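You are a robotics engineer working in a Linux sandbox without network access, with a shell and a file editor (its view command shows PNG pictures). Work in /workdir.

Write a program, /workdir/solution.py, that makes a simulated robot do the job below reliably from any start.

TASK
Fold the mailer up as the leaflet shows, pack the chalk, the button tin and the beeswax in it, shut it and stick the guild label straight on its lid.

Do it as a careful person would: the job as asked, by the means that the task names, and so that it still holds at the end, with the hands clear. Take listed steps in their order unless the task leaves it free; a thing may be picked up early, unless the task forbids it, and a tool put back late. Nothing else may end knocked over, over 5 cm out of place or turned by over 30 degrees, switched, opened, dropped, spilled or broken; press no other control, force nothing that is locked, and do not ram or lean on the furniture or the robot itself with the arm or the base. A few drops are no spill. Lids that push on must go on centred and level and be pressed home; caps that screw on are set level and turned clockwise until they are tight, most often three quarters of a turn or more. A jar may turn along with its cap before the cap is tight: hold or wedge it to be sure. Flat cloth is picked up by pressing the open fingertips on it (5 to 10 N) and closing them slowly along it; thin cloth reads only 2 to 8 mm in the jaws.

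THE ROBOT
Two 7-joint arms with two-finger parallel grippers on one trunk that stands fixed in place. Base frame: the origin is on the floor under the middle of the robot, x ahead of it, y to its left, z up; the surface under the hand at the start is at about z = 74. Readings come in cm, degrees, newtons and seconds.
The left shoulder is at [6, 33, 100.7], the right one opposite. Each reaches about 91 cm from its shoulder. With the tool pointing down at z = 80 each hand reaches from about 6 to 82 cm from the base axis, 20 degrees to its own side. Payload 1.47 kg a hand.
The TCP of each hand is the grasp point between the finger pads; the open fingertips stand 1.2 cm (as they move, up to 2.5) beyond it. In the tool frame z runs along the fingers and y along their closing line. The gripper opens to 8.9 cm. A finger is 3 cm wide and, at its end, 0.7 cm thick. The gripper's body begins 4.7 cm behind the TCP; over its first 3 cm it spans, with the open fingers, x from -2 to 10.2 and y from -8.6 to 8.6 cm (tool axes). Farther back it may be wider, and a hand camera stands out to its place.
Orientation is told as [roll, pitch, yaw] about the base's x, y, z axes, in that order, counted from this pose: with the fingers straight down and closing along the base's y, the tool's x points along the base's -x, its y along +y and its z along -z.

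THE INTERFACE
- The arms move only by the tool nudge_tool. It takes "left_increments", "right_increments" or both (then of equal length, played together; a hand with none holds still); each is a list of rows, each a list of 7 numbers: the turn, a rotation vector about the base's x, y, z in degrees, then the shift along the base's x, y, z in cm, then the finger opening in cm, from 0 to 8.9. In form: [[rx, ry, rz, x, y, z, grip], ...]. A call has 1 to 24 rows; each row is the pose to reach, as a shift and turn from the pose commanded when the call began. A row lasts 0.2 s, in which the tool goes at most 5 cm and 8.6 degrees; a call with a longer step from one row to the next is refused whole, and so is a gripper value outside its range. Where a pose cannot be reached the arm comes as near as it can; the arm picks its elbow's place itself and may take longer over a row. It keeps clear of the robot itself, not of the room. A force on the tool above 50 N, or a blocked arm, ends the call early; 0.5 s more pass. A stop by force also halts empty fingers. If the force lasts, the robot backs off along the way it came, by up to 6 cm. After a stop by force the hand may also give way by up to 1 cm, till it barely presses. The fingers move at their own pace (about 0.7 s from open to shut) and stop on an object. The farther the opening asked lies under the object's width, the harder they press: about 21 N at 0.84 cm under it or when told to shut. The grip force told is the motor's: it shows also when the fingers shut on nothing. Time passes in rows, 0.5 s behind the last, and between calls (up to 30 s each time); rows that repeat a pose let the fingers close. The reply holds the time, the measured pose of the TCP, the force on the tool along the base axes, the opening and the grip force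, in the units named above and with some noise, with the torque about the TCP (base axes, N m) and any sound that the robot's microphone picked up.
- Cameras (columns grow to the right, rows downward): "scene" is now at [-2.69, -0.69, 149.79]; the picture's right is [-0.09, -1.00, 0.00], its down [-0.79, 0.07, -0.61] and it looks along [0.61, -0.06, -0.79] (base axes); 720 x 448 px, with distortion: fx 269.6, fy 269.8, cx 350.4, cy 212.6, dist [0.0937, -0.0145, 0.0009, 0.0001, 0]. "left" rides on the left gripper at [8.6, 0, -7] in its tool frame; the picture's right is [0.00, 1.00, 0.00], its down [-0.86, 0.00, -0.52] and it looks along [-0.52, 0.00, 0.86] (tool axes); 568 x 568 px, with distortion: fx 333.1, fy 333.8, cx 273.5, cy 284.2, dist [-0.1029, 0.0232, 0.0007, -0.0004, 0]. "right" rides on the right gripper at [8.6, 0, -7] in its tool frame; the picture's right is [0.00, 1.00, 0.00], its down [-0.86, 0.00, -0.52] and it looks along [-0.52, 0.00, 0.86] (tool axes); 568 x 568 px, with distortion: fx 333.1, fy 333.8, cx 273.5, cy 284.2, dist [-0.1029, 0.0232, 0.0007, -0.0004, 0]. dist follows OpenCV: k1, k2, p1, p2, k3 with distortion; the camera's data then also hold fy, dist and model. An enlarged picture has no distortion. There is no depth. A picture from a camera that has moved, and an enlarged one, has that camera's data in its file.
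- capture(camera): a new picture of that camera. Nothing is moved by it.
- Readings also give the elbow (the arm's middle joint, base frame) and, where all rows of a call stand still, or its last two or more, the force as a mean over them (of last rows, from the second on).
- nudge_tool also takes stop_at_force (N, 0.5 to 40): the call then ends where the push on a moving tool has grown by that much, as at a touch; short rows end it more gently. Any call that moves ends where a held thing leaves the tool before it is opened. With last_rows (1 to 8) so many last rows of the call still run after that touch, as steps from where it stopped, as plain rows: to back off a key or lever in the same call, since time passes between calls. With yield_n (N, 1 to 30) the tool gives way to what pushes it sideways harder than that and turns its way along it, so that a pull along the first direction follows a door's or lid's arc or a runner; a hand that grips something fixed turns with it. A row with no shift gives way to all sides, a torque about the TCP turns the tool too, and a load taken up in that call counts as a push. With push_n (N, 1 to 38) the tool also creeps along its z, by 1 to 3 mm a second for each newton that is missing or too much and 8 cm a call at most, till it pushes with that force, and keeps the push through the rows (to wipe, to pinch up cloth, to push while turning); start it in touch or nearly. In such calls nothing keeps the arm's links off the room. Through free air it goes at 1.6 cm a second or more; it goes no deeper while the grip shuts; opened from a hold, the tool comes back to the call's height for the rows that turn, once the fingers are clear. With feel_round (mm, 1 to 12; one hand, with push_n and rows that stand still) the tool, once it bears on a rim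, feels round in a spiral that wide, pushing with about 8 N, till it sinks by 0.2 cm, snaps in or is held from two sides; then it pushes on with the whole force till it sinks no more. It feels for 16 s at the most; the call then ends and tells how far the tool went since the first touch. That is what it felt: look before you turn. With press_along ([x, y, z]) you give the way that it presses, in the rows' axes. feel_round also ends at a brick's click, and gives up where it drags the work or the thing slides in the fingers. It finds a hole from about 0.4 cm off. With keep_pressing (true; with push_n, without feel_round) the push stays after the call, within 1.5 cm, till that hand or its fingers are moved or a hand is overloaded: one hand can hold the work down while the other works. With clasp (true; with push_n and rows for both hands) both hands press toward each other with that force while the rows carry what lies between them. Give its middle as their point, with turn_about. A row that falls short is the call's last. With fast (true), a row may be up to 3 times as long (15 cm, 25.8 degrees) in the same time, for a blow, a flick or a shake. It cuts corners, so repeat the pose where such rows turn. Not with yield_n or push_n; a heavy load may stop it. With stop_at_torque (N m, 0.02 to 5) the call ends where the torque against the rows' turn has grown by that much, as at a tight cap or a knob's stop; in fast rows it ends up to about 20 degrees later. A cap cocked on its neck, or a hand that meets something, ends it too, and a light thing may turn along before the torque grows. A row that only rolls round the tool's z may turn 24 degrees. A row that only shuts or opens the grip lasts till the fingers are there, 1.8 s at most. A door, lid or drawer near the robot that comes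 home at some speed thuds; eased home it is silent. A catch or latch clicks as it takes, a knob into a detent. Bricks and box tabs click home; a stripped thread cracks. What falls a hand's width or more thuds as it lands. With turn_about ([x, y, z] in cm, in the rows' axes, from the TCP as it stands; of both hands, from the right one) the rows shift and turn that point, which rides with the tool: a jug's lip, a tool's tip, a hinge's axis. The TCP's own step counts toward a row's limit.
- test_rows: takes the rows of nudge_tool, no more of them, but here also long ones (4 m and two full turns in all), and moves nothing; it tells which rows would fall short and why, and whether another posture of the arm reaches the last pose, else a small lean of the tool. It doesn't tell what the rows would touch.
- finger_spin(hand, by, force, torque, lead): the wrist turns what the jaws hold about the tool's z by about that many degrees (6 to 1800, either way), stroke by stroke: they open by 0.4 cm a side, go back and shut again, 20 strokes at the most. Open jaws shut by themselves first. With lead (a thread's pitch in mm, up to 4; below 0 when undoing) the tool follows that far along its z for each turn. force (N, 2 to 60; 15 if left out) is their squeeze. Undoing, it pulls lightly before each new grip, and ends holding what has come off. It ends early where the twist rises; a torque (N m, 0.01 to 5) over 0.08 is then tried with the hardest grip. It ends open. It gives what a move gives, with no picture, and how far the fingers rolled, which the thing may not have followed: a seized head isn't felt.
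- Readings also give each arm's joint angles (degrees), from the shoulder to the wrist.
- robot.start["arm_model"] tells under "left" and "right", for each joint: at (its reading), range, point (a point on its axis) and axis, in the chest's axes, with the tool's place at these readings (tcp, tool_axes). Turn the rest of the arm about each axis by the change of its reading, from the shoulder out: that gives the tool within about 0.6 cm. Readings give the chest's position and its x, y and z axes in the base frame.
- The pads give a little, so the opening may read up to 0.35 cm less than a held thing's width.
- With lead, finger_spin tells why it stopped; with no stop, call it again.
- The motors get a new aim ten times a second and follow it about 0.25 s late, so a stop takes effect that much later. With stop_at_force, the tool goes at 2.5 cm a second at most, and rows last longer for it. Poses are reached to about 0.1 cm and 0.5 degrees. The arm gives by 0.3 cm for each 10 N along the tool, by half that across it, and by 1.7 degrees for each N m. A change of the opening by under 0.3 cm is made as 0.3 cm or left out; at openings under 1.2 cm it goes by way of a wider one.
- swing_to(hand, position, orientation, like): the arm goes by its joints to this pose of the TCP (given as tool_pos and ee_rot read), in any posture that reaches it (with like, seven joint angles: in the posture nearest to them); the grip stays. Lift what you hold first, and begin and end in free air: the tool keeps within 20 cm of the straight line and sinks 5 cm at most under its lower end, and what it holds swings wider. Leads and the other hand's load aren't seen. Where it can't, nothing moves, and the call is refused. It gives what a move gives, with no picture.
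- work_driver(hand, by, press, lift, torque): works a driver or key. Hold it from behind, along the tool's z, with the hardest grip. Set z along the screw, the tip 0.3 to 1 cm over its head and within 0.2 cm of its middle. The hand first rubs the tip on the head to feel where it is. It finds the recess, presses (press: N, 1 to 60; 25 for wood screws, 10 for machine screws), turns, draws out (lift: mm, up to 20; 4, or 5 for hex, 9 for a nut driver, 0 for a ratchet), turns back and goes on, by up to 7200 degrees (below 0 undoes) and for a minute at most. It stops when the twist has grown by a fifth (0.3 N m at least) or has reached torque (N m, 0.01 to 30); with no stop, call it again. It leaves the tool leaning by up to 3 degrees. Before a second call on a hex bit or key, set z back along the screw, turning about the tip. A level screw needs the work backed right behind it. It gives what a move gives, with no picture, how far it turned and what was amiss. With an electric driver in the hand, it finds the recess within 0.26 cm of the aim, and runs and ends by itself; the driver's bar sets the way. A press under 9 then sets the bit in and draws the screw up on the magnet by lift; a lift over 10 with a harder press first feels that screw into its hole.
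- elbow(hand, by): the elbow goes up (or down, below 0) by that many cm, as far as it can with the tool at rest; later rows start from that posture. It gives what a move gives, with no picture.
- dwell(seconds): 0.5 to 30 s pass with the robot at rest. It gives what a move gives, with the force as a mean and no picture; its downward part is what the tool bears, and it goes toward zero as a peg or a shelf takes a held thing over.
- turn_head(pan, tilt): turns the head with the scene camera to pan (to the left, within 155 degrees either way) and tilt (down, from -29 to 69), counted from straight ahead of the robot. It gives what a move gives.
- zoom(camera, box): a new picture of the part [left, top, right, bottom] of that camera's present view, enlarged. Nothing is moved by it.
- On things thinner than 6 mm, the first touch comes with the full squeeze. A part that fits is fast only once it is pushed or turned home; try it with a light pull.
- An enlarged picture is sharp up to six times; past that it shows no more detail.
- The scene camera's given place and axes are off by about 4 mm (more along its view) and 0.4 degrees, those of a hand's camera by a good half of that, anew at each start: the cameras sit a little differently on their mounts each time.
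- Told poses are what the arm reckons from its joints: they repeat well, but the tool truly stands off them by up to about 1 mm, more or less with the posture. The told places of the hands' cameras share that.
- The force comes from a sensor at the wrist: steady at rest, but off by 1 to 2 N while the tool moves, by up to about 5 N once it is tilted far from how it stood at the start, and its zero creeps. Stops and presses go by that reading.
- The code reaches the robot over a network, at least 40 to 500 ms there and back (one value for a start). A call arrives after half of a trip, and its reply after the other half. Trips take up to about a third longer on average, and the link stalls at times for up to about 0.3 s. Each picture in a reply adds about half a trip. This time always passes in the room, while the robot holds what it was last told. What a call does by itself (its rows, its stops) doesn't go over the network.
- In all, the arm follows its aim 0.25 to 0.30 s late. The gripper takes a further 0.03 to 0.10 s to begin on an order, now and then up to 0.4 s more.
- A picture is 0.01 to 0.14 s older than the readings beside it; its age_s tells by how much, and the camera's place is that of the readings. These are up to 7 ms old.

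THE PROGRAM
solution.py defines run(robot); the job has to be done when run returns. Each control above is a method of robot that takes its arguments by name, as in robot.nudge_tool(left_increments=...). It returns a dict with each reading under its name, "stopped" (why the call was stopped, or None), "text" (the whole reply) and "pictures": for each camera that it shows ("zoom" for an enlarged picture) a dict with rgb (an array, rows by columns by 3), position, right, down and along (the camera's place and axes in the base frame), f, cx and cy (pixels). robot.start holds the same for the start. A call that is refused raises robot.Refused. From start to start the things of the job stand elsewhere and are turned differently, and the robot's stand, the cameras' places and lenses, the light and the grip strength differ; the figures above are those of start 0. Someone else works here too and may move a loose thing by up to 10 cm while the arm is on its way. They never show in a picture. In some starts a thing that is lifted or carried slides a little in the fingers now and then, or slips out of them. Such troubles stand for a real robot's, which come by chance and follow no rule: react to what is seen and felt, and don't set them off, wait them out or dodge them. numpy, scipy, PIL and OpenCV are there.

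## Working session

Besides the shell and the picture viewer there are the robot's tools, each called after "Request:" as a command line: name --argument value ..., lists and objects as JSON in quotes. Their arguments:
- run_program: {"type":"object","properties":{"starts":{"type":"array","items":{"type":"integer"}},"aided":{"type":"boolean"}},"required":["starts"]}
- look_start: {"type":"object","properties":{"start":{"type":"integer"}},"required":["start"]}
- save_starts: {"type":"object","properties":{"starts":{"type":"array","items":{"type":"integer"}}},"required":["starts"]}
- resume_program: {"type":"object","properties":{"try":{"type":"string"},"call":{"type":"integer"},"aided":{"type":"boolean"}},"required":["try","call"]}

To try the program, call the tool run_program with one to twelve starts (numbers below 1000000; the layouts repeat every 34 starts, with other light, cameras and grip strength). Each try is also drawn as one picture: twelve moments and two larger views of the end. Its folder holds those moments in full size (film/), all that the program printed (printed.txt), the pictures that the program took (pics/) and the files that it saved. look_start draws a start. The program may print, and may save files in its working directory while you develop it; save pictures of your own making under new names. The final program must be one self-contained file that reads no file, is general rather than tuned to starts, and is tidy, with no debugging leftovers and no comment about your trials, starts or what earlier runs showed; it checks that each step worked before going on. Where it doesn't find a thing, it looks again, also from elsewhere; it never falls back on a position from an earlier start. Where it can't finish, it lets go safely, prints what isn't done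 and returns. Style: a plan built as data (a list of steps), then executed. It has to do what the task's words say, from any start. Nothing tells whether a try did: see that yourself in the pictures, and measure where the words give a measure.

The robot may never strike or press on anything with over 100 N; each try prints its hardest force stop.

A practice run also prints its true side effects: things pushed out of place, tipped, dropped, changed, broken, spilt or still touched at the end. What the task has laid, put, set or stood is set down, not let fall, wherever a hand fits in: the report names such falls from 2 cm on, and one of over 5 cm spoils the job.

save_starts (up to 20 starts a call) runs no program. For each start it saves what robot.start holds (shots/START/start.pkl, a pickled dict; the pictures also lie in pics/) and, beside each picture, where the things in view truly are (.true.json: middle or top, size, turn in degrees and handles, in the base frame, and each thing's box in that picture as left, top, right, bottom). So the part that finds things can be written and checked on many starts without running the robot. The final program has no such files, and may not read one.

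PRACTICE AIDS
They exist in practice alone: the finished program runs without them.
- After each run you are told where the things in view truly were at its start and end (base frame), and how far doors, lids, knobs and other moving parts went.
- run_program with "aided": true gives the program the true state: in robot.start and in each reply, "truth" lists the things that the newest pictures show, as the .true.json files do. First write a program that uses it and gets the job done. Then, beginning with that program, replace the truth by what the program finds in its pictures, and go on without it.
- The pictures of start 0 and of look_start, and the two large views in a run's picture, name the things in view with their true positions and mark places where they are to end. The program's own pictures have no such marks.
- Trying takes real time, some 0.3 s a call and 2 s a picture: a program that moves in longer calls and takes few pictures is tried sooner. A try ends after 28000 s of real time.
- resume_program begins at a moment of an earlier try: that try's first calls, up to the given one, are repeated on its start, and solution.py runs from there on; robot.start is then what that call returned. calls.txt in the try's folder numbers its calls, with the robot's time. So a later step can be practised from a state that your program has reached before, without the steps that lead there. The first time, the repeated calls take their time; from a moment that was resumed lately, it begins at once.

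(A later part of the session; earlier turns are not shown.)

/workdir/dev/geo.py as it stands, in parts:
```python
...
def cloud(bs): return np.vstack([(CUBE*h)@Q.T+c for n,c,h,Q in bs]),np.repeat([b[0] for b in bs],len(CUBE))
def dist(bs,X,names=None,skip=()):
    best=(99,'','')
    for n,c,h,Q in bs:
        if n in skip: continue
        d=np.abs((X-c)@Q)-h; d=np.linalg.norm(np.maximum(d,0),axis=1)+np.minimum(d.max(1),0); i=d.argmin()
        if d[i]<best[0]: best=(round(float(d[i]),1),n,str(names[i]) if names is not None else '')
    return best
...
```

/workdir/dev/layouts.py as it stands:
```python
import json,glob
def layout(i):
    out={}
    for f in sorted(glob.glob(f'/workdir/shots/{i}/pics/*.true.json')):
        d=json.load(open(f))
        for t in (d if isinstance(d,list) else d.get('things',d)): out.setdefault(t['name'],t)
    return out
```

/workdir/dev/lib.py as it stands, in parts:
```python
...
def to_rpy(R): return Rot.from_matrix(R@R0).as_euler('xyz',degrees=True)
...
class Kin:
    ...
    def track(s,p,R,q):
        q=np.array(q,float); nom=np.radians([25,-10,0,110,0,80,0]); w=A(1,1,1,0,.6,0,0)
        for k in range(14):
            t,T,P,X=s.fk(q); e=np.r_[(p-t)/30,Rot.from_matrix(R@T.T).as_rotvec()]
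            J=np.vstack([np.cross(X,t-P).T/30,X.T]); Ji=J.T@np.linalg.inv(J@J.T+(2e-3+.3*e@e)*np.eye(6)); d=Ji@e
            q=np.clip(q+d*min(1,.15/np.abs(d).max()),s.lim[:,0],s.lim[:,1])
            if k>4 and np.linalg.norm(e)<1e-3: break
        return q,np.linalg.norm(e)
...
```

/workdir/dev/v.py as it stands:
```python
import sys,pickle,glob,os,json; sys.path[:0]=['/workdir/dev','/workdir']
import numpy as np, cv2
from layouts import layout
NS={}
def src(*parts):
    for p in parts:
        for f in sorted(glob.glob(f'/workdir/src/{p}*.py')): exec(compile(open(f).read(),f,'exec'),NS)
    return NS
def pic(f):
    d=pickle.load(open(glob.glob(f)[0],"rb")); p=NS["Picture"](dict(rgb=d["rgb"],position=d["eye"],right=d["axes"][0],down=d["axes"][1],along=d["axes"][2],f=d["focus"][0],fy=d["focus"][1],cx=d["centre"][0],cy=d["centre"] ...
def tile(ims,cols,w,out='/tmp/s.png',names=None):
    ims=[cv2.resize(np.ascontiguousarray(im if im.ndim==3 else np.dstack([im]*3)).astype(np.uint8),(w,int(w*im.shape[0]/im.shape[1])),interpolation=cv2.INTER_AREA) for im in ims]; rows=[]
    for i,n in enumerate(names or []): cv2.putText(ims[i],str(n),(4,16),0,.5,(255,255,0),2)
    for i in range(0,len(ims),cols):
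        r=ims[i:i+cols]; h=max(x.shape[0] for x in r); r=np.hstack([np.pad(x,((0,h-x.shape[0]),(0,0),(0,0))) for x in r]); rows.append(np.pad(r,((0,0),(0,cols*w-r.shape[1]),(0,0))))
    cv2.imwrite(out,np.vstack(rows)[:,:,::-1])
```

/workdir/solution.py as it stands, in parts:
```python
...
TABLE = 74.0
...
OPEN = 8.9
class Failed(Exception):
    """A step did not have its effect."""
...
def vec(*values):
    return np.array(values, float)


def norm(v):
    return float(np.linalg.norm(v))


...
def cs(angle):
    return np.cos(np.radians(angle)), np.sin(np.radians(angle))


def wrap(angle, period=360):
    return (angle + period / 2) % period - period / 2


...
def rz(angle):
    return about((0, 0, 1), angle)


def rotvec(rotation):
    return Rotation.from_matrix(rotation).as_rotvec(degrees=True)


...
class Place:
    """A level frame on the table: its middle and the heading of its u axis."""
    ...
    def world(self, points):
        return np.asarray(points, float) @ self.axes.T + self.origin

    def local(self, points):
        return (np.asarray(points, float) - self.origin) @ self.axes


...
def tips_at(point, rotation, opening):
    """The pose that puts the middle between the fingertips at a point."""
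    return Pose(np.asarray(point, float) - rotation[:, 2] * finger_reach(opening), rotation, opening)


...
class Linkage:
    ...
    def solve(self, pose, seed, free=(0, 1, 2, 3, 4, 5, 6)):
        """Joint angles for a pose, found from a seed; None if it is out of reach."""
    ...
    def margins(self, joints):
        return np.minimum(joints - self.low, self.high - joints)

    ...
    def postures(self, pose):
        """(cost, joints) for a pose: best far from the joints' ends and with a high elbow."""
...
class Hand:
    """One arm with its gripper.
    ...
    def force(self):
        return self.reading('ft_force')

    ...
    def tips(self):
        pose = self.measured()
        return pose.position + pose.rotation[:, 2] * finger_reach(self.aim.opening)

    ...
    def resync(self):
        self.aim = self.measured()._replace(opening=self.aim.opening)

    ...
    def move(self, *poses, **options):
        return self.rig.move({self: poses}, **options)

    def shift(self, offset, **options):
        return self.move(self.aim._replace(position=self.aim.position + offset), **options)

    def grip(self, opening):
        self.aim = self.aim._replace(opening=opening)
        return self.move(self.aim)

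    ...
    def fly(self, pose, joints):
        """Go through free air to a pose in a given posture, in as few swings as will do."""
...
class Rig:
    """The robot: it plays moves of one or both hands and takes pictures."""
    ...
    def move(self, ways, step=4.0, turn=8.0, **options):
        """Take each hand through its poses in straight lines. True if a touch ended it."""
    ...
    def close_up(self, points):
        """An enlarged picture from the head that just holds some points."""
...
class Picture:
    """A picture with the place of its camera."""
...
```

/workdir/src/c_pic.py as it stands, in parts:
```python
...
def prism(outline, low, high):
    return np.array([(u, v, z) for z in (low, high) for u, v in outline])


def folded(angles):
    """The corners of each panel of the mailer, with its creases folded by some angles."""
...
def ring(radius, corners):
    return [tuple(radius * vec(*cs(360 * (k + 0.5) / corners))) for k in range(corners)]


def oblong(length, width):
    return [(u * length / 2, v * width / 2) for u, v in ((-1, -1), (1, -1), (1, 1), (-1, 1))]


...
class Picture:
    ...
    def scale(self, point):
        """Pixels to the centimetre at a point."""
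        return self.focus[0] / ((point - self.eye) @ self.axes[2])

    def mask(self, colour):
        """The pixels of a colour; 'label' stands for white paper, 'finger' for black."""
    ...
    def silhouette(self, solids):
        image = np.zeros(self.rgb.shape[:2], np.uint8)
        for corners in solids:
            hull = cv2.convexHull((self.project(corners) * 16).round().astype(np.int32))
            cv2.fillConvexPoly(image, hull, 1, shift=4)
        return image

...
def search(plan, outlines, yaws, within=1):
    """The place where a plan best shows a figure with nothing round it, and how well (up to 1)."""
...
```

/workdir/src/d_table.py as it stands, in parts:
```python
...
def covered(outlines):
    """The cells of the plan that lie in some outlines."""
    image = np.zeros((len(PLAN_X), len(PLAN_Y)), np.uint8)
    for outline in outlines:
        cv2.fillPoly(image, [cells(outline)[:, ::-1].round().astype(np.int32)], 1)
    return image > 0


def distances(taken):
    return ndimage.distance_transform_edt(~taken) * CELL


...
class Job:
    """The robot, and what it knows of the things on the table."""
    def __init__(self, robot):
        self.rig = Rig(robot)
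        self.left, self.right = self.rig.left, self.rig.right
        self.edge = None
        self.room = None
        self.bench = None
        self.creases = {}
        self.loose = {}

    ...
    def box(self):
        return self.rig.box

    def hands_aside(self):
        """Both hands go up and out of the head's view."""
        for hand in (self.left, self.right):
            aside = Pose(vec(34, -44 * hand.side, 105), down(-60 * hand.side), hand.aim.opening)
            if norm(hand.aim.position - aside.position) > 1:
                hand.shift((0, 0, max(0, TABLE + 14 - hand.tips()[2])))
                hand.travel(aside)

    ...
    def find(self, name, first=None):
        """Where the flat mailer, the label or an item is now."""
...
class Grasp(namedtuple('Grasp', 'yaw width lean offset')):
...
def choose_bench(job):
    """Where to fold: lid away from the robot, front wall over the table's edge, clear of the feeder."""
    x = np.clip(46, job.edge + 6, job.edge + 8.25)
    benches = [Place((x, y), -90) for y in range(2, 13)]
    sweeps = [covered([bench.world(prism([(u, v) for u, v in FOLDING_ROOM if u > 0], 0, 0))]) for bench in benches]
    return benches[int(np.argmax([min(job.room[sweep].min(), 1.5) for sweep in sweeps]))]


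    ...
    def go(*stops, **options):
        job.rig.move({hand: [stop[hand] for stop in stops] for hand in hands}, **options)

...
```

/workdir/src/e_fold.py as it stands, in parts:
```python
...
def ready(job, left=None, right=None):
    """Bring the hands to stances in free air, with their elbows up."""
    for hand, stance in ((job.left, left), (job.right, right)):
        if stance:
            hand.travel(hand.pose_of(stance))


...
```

```bash
cd /workdir; cat > src/f_label.py <<'E'
# ---------------------------------------------------------------- the label

LABEL_GRIP = -0.78      # v of the fingertips on the label: just short of the feeder's lip
FEEDER_TOUCH = 0.0      # v of the open fingertips when the lower one meets the feeder's front


def at_label(place, side, v, z, opening=0.0, roll=0.0):
    """The jaws, one above the other and pitched by 30 degrees, at the front edge of a label."""
    along, across = vec(0, cs(30)[0], -cs(30)[1]), vec(side, 0, 0)
    rotation = place.axes @ np.column_stack([across, np.cross(along, across), along]) @ rz(roll)
    return tips_at(place(0, v, z), rotation, opening)


def label_goal(job):
    return Place(job.box(1, 0.15), job.box.yaw)


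def label_posture(hand, place, side, heights):
    """The cost and the joints of the best posture from which a label is reached at all heights."""
    for cost, joints in hand.linkage.postures(at_label(place, side, -5, heights[0])):
        lower = [hand.linkage.solve(at_label(place, side, v, z), joints) for v in (-5, 0) for z in heights]
        if all(other is not None and hand.linkage.margins(other).min() > 2 for other in lower):
            return cost + sum(np.maximum(0, 12 - hand.linkage.margins(other)).sum() for other in lower), joints
    return np.inf, None


def face_label(job):
    """Bring the right hand in front of the label. Gives the label's place and the camera's side."""
    hand = job.right
    for _ in range(4):
        job.hands_aside()
        place = job.find('label')
        place = job.find('label', job.rig.close_up(place(0, 0, 7.6), 12))
        options = {side: label_posture(hand, place, side, (15, 7.3)) for side in (1, -1)}
        side = min(options, key=lambda s: options[s][0] + label_posture(hand, label_goal(job), s, (16, 7.2))[0])
        if options[side][1] is None:
            raise Failed('the label is out of reach')
        hand.grip(2.5)
        hand.fly(at_label(place, side, -5, 15), options[side][1])
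        seen = find_thing(hand.picture(), 'label', distances(covered([place.world(prism(ring(1, 6), 0, 0))])) < 4)
        if seen and norm(seen.origin - place.origin) < 1.2 and abs(seen.yaw - place.yaw) < 6:
            return Place((seen.origin + place.origin) / 2, place.yaw), side
    raise Failed('the label does not stay in one place')


def take_label(job):
    """Feel for the feeder's front, pinch the label's free edge, and rock it until it comes off."""
    hand = job.right
    place, side = face_label(job)
    hand.move(at_label(place, side, -5, 7.4, 2.5), at_label(place, side, FEEDER_TOUCH - 0.9, 7.4, 2.5), step=2)
    unloaded = hand.force
    for v in np.arange(-0.7, 1.2, 0.15):
        hand.move(at_label(place, side, FEEDER_TOUCH + v, 7.4, 2.5))
        if place.axes[:, 1] @ (unloaded - hand.force) > 3:
            break
    else:
        raise Failed('the feeder was not felt')
    place = Place(place(0, place.local(hand.tips())[1] - FEEDER_TOUCH), place.yaw)

    def gripping(v=0.0, z=0.0, opening=0.0, roll=0.0):
        return at_label(place, side, LABEL_GRIP + v, 7.46 + z, opening, roll)

    hand.move(gripping(-0.3, 0, 2.5))
    unloaded = hand.force
    for depth in (0, 0.1, -0.1, 0.2):
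        hand.move(gripping(depth, opening=1), *[gripping(depth)] * 4)
        for roll in (8, -8, 14, -14, 17) if hand.width < 0.2 else ():
            hand.move(gripping(depth, roll=roll), turn=2)
            hand.move(gripping(depth), turn=2)
            hand.move(gripping(depth - 0.3, 0.3), step=0.3)
            if norm(hand.force - unloaded) < 4:
                hand.laden = True
                hand.move(gripping(-3, 3), step=1)
                hand.move(gripping(-5, 9))
                job.label_side = side
                return
            hand.move(gripping(depth), step=0.3)
        hand.move(*[gripping(depth, opening=2.5)] * 3)
    raise Failed('the label does not come off its feeder')


def see_label(job, place, front, rear, z):
    """Where a label, or its part between two values of v, lies near a place above the lid."""
    picture = job.rig.close_up(place(0, 0, z), 10)
    size = int(picture.scale(place.origin) * 0.6) | 1
    paper = cv2.morphologyEx(picture.mask('label').astype(np.uint8), cv2.MORPH_CLOSE, np.ones((size, size))) > 0
    sheet = np.array([(u, v, z) for u in (-4.25, 4.25) for v in (front, rear)])

    def solids(values):
        return [Place(values[:2], values[2]).world(sheet)]

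    score = paper * 1.0 - ((picture.mask('card') | picture.mask('wood')) & ~paper)
    best = picture.fit(score, solids, (*place.origin[:2], place.yaw), (0.4, 0.4, 3))
    if paper[picture.silhouette(solids(best)) > 0].mean() < 0.4:
        raise Failed('the label is not where it should be')
    return Place(best[:2], best[2])


def stick_label(job):
    """Lay the label on the lid, and tack its far edge down with the left hand before letting go."""
    left, right, side = job.left, job.right, job.label_side
    goal = label_goal(job)
    right.fly(at_label(goal, side, -5, 16), label_posture(right, goal, side, (16, 7.2))[1])
    right.move(at_label(goal, side, LABEL_GRIP, 9.5))
    seen = see_label(job, goal, -3, 3, 9.2)
    skew = goal.yaw - seen.yaw
    aim = Place(goal.origin + rz(skew) @ (goal.origin - seen.origin), goal.yaw + skew)
    right.move(at_label(aim, side, LABEL_GRIP, 9.5))
    ready(job, left=(16, 4, 20, 30, 5, 90, 0))
    right.move(at_label(aim, side, LABEL_GRIP, 7.2), step=0.4)
    right.laden = False
    left.go((2, 2.3, 10, 25, 15), (-1, 2.3, 7.6))
    left.go((-1, 2.3, 6.15), step=0.3)
    right.move(*[at_label(aim, side, LABEL_GRIP, 7.5, 0.8)] * 3)
    right.shift(-4 * right.aim.rotation[:, 2], step=0.4)
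    right.shift(job.box.axes @ (0, -2, 4))
    right.shift(job.box.axes @ (18, 0, 6))
    left.go((-1, 2.3, 9), (2, 0, 9, 0, 0))


def rub_label_down(job):
    hand = job.left
    for u, v in itertools.product((1, -1.8, 3.8), (2.15, 0.15, -1.85)):
        hand.go((-u, v, 7.5, 0, 0, 90, 0), (-u, v, 6.5))
        hand.move(*[hand.aim] * 5, push_n=10)
        hand.go((-u, v, 7.5))
    job.hands_aside()
    job.look('lid')
    seen = see_label(job, label_goal(job), -3, 3, 6.4)
    u, v, _ = job.box.local(seen.origin)
    if abs(wrap(seen.yaw - job.box.yaw)) > 5 or abs(u) > 4 or abs(v) > 2:
        raise Failed('the label is not straight on the lid')


E
cat > src/g_plan.py <<'E'
# ---------------------------------------------------------------- the plan

Step = namedtuple('Step', 'what action arguments tries')

PLAN = [
    Step('check the cameras', calibrate, (), 2),
    Step('bring the flat mailer to the front of the table', bring_mailer, (), 3),
    Step('fold the front wall up', fold_front_wall, (), 1),
    Step('start the back crease', start_back_crease, (), 1),
    Step('fold the back wall up', fold_back_wall, (), 1),
    Step('fold the right ears in', fold_right_ears, (), 1),
    Step('roll the right wall in and lock it', lock_right_wall, (), 1),
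    Step('fold the left ears in', fold_left_ears, (), 1),
    Step('roll the left wall in and lock it', lock_left_wall, (), 1),
    *[Step(f'pack the {name}', pack, (name,), 1) for name in ITEMS],
    Step('fold the tuck flap', fold_tuck_flap, (), 1),
    Step('fold the left wing', fold_wing, ('left',), 1),
    Step('fold the right wing', fold_wing, ('right',), 1),
    Step('shut the lid', shut_lid, (), 1),
    Step('take the label', take_label, (), 1),
    Step('stick the label on the lid', stick_label, (), 1),
    Step('press the label down', rub_label_down, (), 1),
]


def let_go(job):
    """Open both hands, draw them back along their fingers and lift them clear."""
    for hand in (job.left, job.right):
        try:
            hand.resync()
            hand.laden = False
            if hand.tips()[2] < TABLE + 24:
                hand.grip(min(hand.width + 2, OPEN))
                hand.shift(-7 * hand.aim.rotation[:, 2], step=2)
                hand.shift((0, -6 * hand.side, 8))
        except (Failed, job.rig.robot.Refused) as trouble:
            print(f'The {hand.name} hand could not draw back: {trouble}')


def attempt(job, step):
    """Do a step, more than once if need be; True if it worked."""
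    for _ in range(step.tries):
        try:
            step.action(job, *step.arguments)
            return True
        except (Failed, job.rig.robot.Refused) as trouble:
            print(f'Trouble on trying to {step.what}: {trouble}')
            let_go(job)
    return False


def run(robot):
    job = Job(robot)
    for index, step in enumerate(PLAN):
        if not attempt(job, step):
            print('Not done:', '; '.join(rest.what for rest in PLAN[index:]))
            return
    print('The mailer is folded, packed, shut and labelled.')
E
sed -i 's/^        self.loose = {}$/        self.loose = {}\n        self.label_side = None/' src/d_table.py
cat > dev/wrap.py <<'E'


# ======== dev wrapper
import pickle, os, re, sys, time, traceback
TR={}; FRESH={}; NCALL=[0]; LOG=open('log.txt','a',buffering=1); J=[None]; NP=[0]
def log(*a): print(*a,file=LOG)
def ang(): return ' '.join(f"{''.join(w[0] for w in k.split()[1:]) if len(k.split())>2 else k.split()[1]}={t['now']:.0f}" for k,t in sorted(FRESH.items()) if abs(t.get('now',0))>=1.5)
def variant(n):
    m=re.search(r'start(\d+)',os.getcwd()); return (int(m.group(1))//34)%n if m else 0
_call=Rig.call
def call(self,control,**k):
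    f=sys._getframe(1); st=[]
    while f:
        if f.f_code.co_name not in ('call','play','move','go','<lambda>','swing','shift','attempt','run','<module>','grip','_look','look','<dictcomp>','<listcomp>') and f.f_code.co_filename==call.__code__.co_filename: st.append(f'{f.f_code.co_name}:{f.f_lineno}')
        f=f.f_back
    try: r=_call(self,control,**k)
    except self.robot.Refused as e: log('  REFUSED',control,*st[:2],str(e)[:150]); raise
    NCALL[0]+=1
    if 'truth' in r: FRESH.clear(); FRESH.update({t['name']:t for t in r['truth']}); TR.update(FRESH)
    if control in('nudge_tool','swing_to','dwell'):
        hs=[h for h in (self.left,self.right) if h.name+'_increments' in k or k.get('hand')==h.name or control=='dwell']; B=self.box or Place((0,0),0); s=''
        for h in hs:
            p=B.local(h.tips()); F=h.force@B.axes; s+=f" {h.name[0]}({h.side*p[0]:.2f},{p[1]:.2f},{p[2]:.2f}) F({h.side*F[0]:.0f},{F[1]:.0f},{F[2]:.0f}) w{h.width:.2f}"
            m=h.linkage.margins(h.joints)
            if m.min()<8: s+=f' J{m.argmin()+1}!{m.min():.0f}'
        ex=[l[:140] for l in r['text'].split('\n') if l and not l.startswith(('clock','left_','right_','chest','head pan','left joints allow','right joints allow')) and 'stops so far' not in l]
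        log(f"{NCALL[0]} t{r['clock']:.0f}",control[:2],st[0] if st else '',s,ang(),*(['>>']+ex if ex else []))
    return r
Rig.call=call
_init=Picture.__init__
def init(self,data,e=0):
    _init(self,data,e); NP[0]+=1; self.n=NP[0]; f=sys._getframe(2).f_code.co_name
    if SAVE: pickle.dump(dict(rgb=cv2.imencode('.png',self.rgb)[1],eye=self.eye,axes=self.axes,focus=self.focus,centre=self.centre,distortion=self.distortion,extra=dict(truth=dict(TR),creases=dict(J[0].creases),box=J[0].box and (J[0].box.origin,J[0].box.yaw))),open(f'p{NCALL[0]:03d}_{f}.pkl','wb'))
Picture.__init__=init
def terr(n,p,per=360):
    t=TR.get({'label':'guild label'}.get(n,n))
    if p is None or not t: return f'{n}: {p and p.origin[:2].round(1)}'
    return f"{n}: err {(p.origin[:2]-t['centre'][:2]).round(2)} {wrap(p.yaw-t['yaw'],per):.1f}"
_ft=find_thing
def find_thing(pic,name,within=1):
    p=_ft(pic,name,within); log('  see',terr(name,p,{'chalk':180,'beeswax':60,'button tin':1e-6}.get(name,360))); return p
_fm=fit_mailer
def fit_mailer(pic,place,angles,free=()):
    r=_fm(pic,place,angles,free); log('  see',terr('mailer',r[0]),r[0].origin[:2].round(2),round(r[0].yaw,1),{k:round(v) for k,v in r[1].items()},'misfit',round(r[2],1),'|',ang()); return r
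_fe=finger_error
def finger_error(*a):
    e=_fe(*a); log('  fingers',e.round(2)); return e
_sl=see_label
def see_label(*a):
    p=_sl(*a); log('  see held',terr('label',p),TR.get('guild label',{}).get('foot_top_z'),'box yaw',round(J[0].box.yaw,1),'label',round(p.yaw,1),J[0].box.local(p.origin).round(2)); return p
SAVE=True; RESUME=None; STOP=None
def run(robot):
    first=0
    if RESUME:
        job,first,NCALL[0]=pickle.loads(open(RESUME,'rb').read().replace(b'XXXX',b'XXXX')) if 0 else load(RESUME); job.rig.robot=robot
    else: job=Job(robot)
    J[0]=job
    for index,step in list(enumerate(PLAN))[first:STOP]:
        dump(job,index); log('==',index,step.what,'call',NCALL[0])
        if not attempt(job,step): print('FAILED at',index,step.what,'call',NCALL[0]); break
    else: dump(job,index+1); print('done; call',NCALL[0])
    after(job)
def after(job): pass
class P(pickle.Pickler):
    def persistent_id(s,o):
        if isinstance(o,type) and globals().get(o.__name__) is o and o.__name__!='Rotation': return o.__name__
        if o is J[0].rig.robot: return 'robot'
class U(pickle.Unpickler):
    def persistent_load(s,i): return globals().get(i)
def dump(job,index):
    job.rig.reply={k:v for k,v in job.rig.reply.items() if k!='pictures'}
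    P(open(f'state{index}.pkl','wb')).dump((job,index,NCALL[0]))
def load(f): return U(open(f,'rb')).load()
E
sed -i "s/pickle.loads(open(RESUME,'rb').read().replace(b'XXXX',b'XXXX')) if 0 else //" dev/wrap.py
cat > dev/mk <<'E'
#!/bin/bash
# mk            -> final solution.py ;  mk 'python lines' -> with the dev wrapper
cd /workdir; cat src/*.py > solution.py
if [ $# -gt 0 ]; then cat dev/wrap.py >> solution.py; for a in "$@"; do if [ -f "$a" ]; then cat "$a"; else echo "$a"; fi >> solution.py; done; fi
python3 -m py_compile solution.py && echo built
E
cat > dev/dry <<'E'
#!/usr/bin/env python3
"dry layouts first last : kinematic dry run with vision replaced by the truth"
import sys,pickle,os,time; sys.path.insert(0,'/workdir/dev')
import v, geo, numpy as np
from layouts import layout
S=v.src(''); globals().update(S)
EDGE=[38,43,38,38,38,43,38,38,38,43,38,38,43,38,38,38,38,38,43,38,38,38,38,43,43,38,38,43,38,38,38,38,38,38]
VERB=os.environ.get('V')
class Fake:
    class Refused(Exception): pass
    def __init__(s,i):
        st=s.st=pickle.load(open(f'/workdir/shots/{i}/start.pkl','rb')); s.k={h:geo.Kin(st['arm_model'][h],vec(0,0,100.71)) for h in geo.H}; s.q={h:np.radians(st[h+'_joint angles']) for h in geo.H}
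        s.p={h:[vec(*st[h+'_tool_pos']),geo.rpy(st[h+'_ee_rot']),8.87] for h in geo.H}; s.t=0; s.n=0; s.start=s.reply(); s.start['arm_model']=st['arm_model']; s.low={h:[] for h in geo.H}; s.notes=[]
    def reply(s):
        r=dict(clock=s.t,stopped=None,text=''); r['chest position']=[0,0,100.71]
        for h in geo.H: r.update({h+'_tool_pos':list(s.p[h][0]),h+'_ee_rot':list(geo.to_rpy(s.p[h][1])),h+'_width':s.p[h][2]+.8*(s.p[h][2]>2.9 or s.p[h][2]==0),h+'_ft_force':[0,0,0],h+'_grasp_force':20,h+'_joint angles':list(np.degrees(s.q[h]))})
        return r
    def where(s):
        f=sys._getframe(2); st=[]
        while f:
            if '/src/' in f.f_code.co_filename and 'b_arm' not in f.f_code.co_filename: st.append(f'{f.f_code.co_name}:{f.f_lineno}')
            f=f.f_back
        return st[0] if st else ''
    def check(s,w,hs):
        bs={h:geo.world(*s.p[h]) for h in geo.H}; cl={h:geo.cloud(bs[h]) for h in geo.H}
        def low(k,x): w[k]=min(w.get(k,x),x)
        if norm(s.p['left'][0]-s.p['right'][0])<45: low('hh',min(geo.dist(bs['left'],*cl['right']),geo.dist(bs['right'],*cl['left'])))
        for h in hs:
            X,N=cl[h]; m=~np.isin(N,('pad','back'))&(X[:,0]>s.edge); 
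            if m.any(): i=X[m,2].argmin(); low(h[0]+'table',(round(float(X[m][i,2]-74),1)+.6,str(N[m][i])))
            if s.tag!='take': d=np.abs(s.feeder.local(X)-(0,0,3.8))-(6,5.9,3.8); low(h[0]+'feeder',(round(float(np.linalg.norm(np.maximum(d,0),axis=1).min()),1),))
            if s.card and X[:,2].min()<100: P=np.vstack([np.einsum('ab,bc->ac',W[len(c)],c) for c in folded(s.job.creases)]); low(h[0]+'card',geo.dist(bs[h],s.job.box.world(P),None,()))
            if s.tag=='fold' and s.job.box: s.low[h].append(s.job.box.local(X[X[:,2]<82.5]))
    card=False
    def say(s,w):
        w={a:b for a,b in w.items() if a.upper()[1:]==a[1:] or b[0]<(2 if a=='hh' else 1)}
        if w: s.notes.append(f'   {s.where()} '+' '.join(f'{a}{b}' for a,b in w.items()))
    def nudge_tool(s,**k):
        hs=[h for h in geo.H if h+'_increments' in k]; p0={h:list(s.p[h]) for h in hs}; w={}; n=len(k[hs[0]+'_increments']); assert n<=24
        for i in range(n):
            for h in hs:
                r=k[h+'_increments'][i]; p=p0[h][0]+r[3:6]; R=Rotation.from_rotvec(r[:3],degrees=True).as_matrix()@p0[h][1]
                assert norm(p-s.p[h][0])<=5.001 and norm(rotvec(R@s.p[h][1].T))<8.6
                s.p[h]=[p,R,r[6]]; q,e=s.k[h].track(p,R,s.q[h]); mg=np.degrees(np.minimum(q-s.k[h].lim[:,0],s.k[h].lim[:,1]-q)); j=np.degrees(np.abs(q-s.q[h]).max()); s.q[h]=q
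                if e>6e-3: w[h[0]+'REACH']=(round(float(e*30),1),)
                if mg.min()<4: w[h[0]+'JOINT']=(int(mg.argmin()+1),round(mg.min()))
                if j>40: w[h[0]+'JUMP']=(round(j),)
            if i%3==0 or i==n-1: s.check(w,hs)
        s.t+=n*.2+.7; s.n+=1; s.say(w); return s.reply()
    def swing_to(s,hand,position,orientation,like):
        q0=s.q[hand]; w={}; s.card=s.job.box is not None and bool(s.job.creases)
        for t in np.linspace(0,1,8)[1:]: s.p[hand][:2]=s.k[hand].fk(q0+(np.radians(like)-q0)*t)[:2]; s.check(w,[hand])
        s.card=False; s.p[hand][:2]=[vec(*position),geo.rpy(orientation)]; s.q[hand]=np.radians(like); s.t+=3; s.n+=1; s.say({'SW'+a if 0 else a:b for a,b in w.items()}); return s.reply()
    def dwell(s,seconds): s.t+=seconds+.5; s.n+=1; return s.reply()
rs=np.random.RandomState(0); W={n:np.vstack([np.eye(n),rs.dirichlet(np.ones(n)*.3,80)]) for n in range(6,30)}
def one(i,first,last):
    T=layout(i); f=Fake(i); job=f.job=Job(f); f.edge=job.edge=EDGE[i]; t=T['guild label']; lab=Place(t['centre'],t['yaw']); f.feeder=Place(lab(0,5.3),lab.yaw)
    job.rig.box=Place(T['mailer']['centre'],T['mailer']['yaw']); job.loose={n:Place(T[n]['centre'],T[n]['yaw']) for n in ITEMS}
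    if 'leaflet' in T: t=T['leaflet']; lf=Place(t['centre'],t['yaw']); leaf=lf.world(prism([(-20,-11.5),(20,-11.5),(20,20),(-20,20)],0,0))
    else: leaf=prism([(f.edge+42,-25),(f.edge+42,15),(100,15),(100,-25)],0,0)
    job.room=distances(covered([f.feeder.world(prism(oblong(12,11.8),0,0)),leaf]))
    job.survey=job.hands_aside
    def look(*free,limit=0): pass
    job.look=look; job.find=lambda n,first=None: lab if n=='label' else job.loose[n]; job.rig.close_up=lambda *a: None; Hand.picture=lambda s:None
    S['find_thing']=lambda p,n,w=1: job.find(n); S['finger_error']=lambda *a:np.zeros(3); S['see_label']=lambda job,p,*a:p
    class PP: axes=0
    Hand.picture=lambda s:PP
    sl=S.setdefault('_sl',S['slide_mailer']); pa=S.setdefault('_pa',S['put_aside'])
    def slide(job,d,places): f.notes.append(f'  slide {d} '+' > '.join(f'{p.origin[0]:.0f},{p.origin[1]:.0f},{wrap(p.yaw):.0f}' for p in (places[0],places[len(places)//2],places[-1]))); sl(job,d,places)
    def aside(job,n,need): a=job.loose[n].origin; pa(job,n,need); f.notes.append(f'  park {n} {a[:2].round()} > {job.loose[n].origin[:2].round()}')
    S['slide_mailer']=slide; S['put_aside']=aside
    if first>1: job.bench=job.rig.box=choose_bench(job); f.tag='take'; job.hands_aside()
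    for k,step in list(enumerate(PLAN))[first:last]:
        f.tag='take' if step.what=='take the label' else 'fold' if 2<=k<=8 or 12<=k<=15 else ''
        if step.what=='take the label':
            rd=Hand.reading; cnt=[0]
            def reading(s,key):
                x=rd(s,key); fn=sys._getframe(2)
                if key=='ft_force' and fn.f_code.co_name=='take_label': cnt[0]+=1; return x-lab.axes[:,1]*5*(cnt[0]==6)
                return x*0 if key=='width' else x
            Hand.reading=reading
        try: step.action(job,*step.arguments)
        except Failed as e: f.notes.append(f'   FAILED {step.what}: {e}'); break
        finally:
            if step.what=='take the label': Hand.reading=rd
    print(i,'bench',job.bench and job.bench.origin[:2],'t',round(f.t),'calls',f.n); last=None
    for n in f.notes:
        if n!=last: print(n)
        last=n
    return f
if __name__=='__main__':
    L=eval(sys.argv[1]); 
    for i in ([L] if isinstance(L,int) else L): f=one(i,int(sys.argv[2]),int(sys.argv[3]))
    if VERB:
        for h in geo.H:
            X=np.vstack(f.low[h])
            for z in (2.3,8.2): Y=X[X[:,2]<z]; print(h,z,[(v0,round(float(np.abs(Y[(Y[:,1]>=v0)&(Y[:,1]<v0+4),0]).max()))) for v0 in range(-24,32,4) if ((Y[:,1]>=v0)&(Y[:,1]<v0+4)).any()])
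E
chmod +x dev/dry dev/mk; dev/mk; time V=1 dev/dry 2 0 99
```

```text
built
2 bench [46.  5.] t 580 calls 310
  park beeswax [65. 22.] > [67. 31.]
  slide 1 53,2,-90 > 48,5,-90 > 46,5,-90
   fold_front_wall:43 hh(1.2, 'pad', 'pad')
   fold_front_wall:47 hh(1.5, 'link', 'cam')
   bend_ear:146 rJOINT(7, 4)
   stick_label:112 hh(1.6, 'back', 'pad')
   stick_label:113 hh(1.5, 'back', 'pad')
   stick_label:114 hh(1.6, 'back', 'pad')
left 2.3 [(-24, 7), (-20, 7), (-16, 6), (-12, 24), (-8, 27), (-4, 28), (0, 28), (4, 27), (8, 24)]
left 8.2 [(-24, 10), (-20, 28), (-16, 32), (-12, 36), (-8, 36), (-4, 40), (0, 40), (4, 38), (8, 38), (12, 30), (16, 6), (24, 6), (28, 6)]
right 2.3 [(-12, 15), (-8, 17), (-4, 28), (0, 28), (4, 16), (8, 16)]
right 8.2 [(-20, 11), (-16, 22), (-12, 26), (-8, 35), (-4, 40), (0, 40), (4, 35), (8, 29), (12, 25)]
real	0m24.703s
user	0m22.829s
sys	0m0.980s
```

```bash
cd /workdir; ls; wc -l src/*.py dev/wrap.py dev/mk dev/dry*
```

```text
__pycache__
dev
pics
runs
shots
solution.py
src
start0
  117 src/a_base.py
  305 src/b_arm.py
  253 src/c_pic.py
  363 src/d_table.py
  425 src/e_fold.py
  134 src/f_label.py
   58 src/g_plan.py
   73 dev/wrap.py
    5 dev/mk
   97 dev/dry
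 1830 total
```

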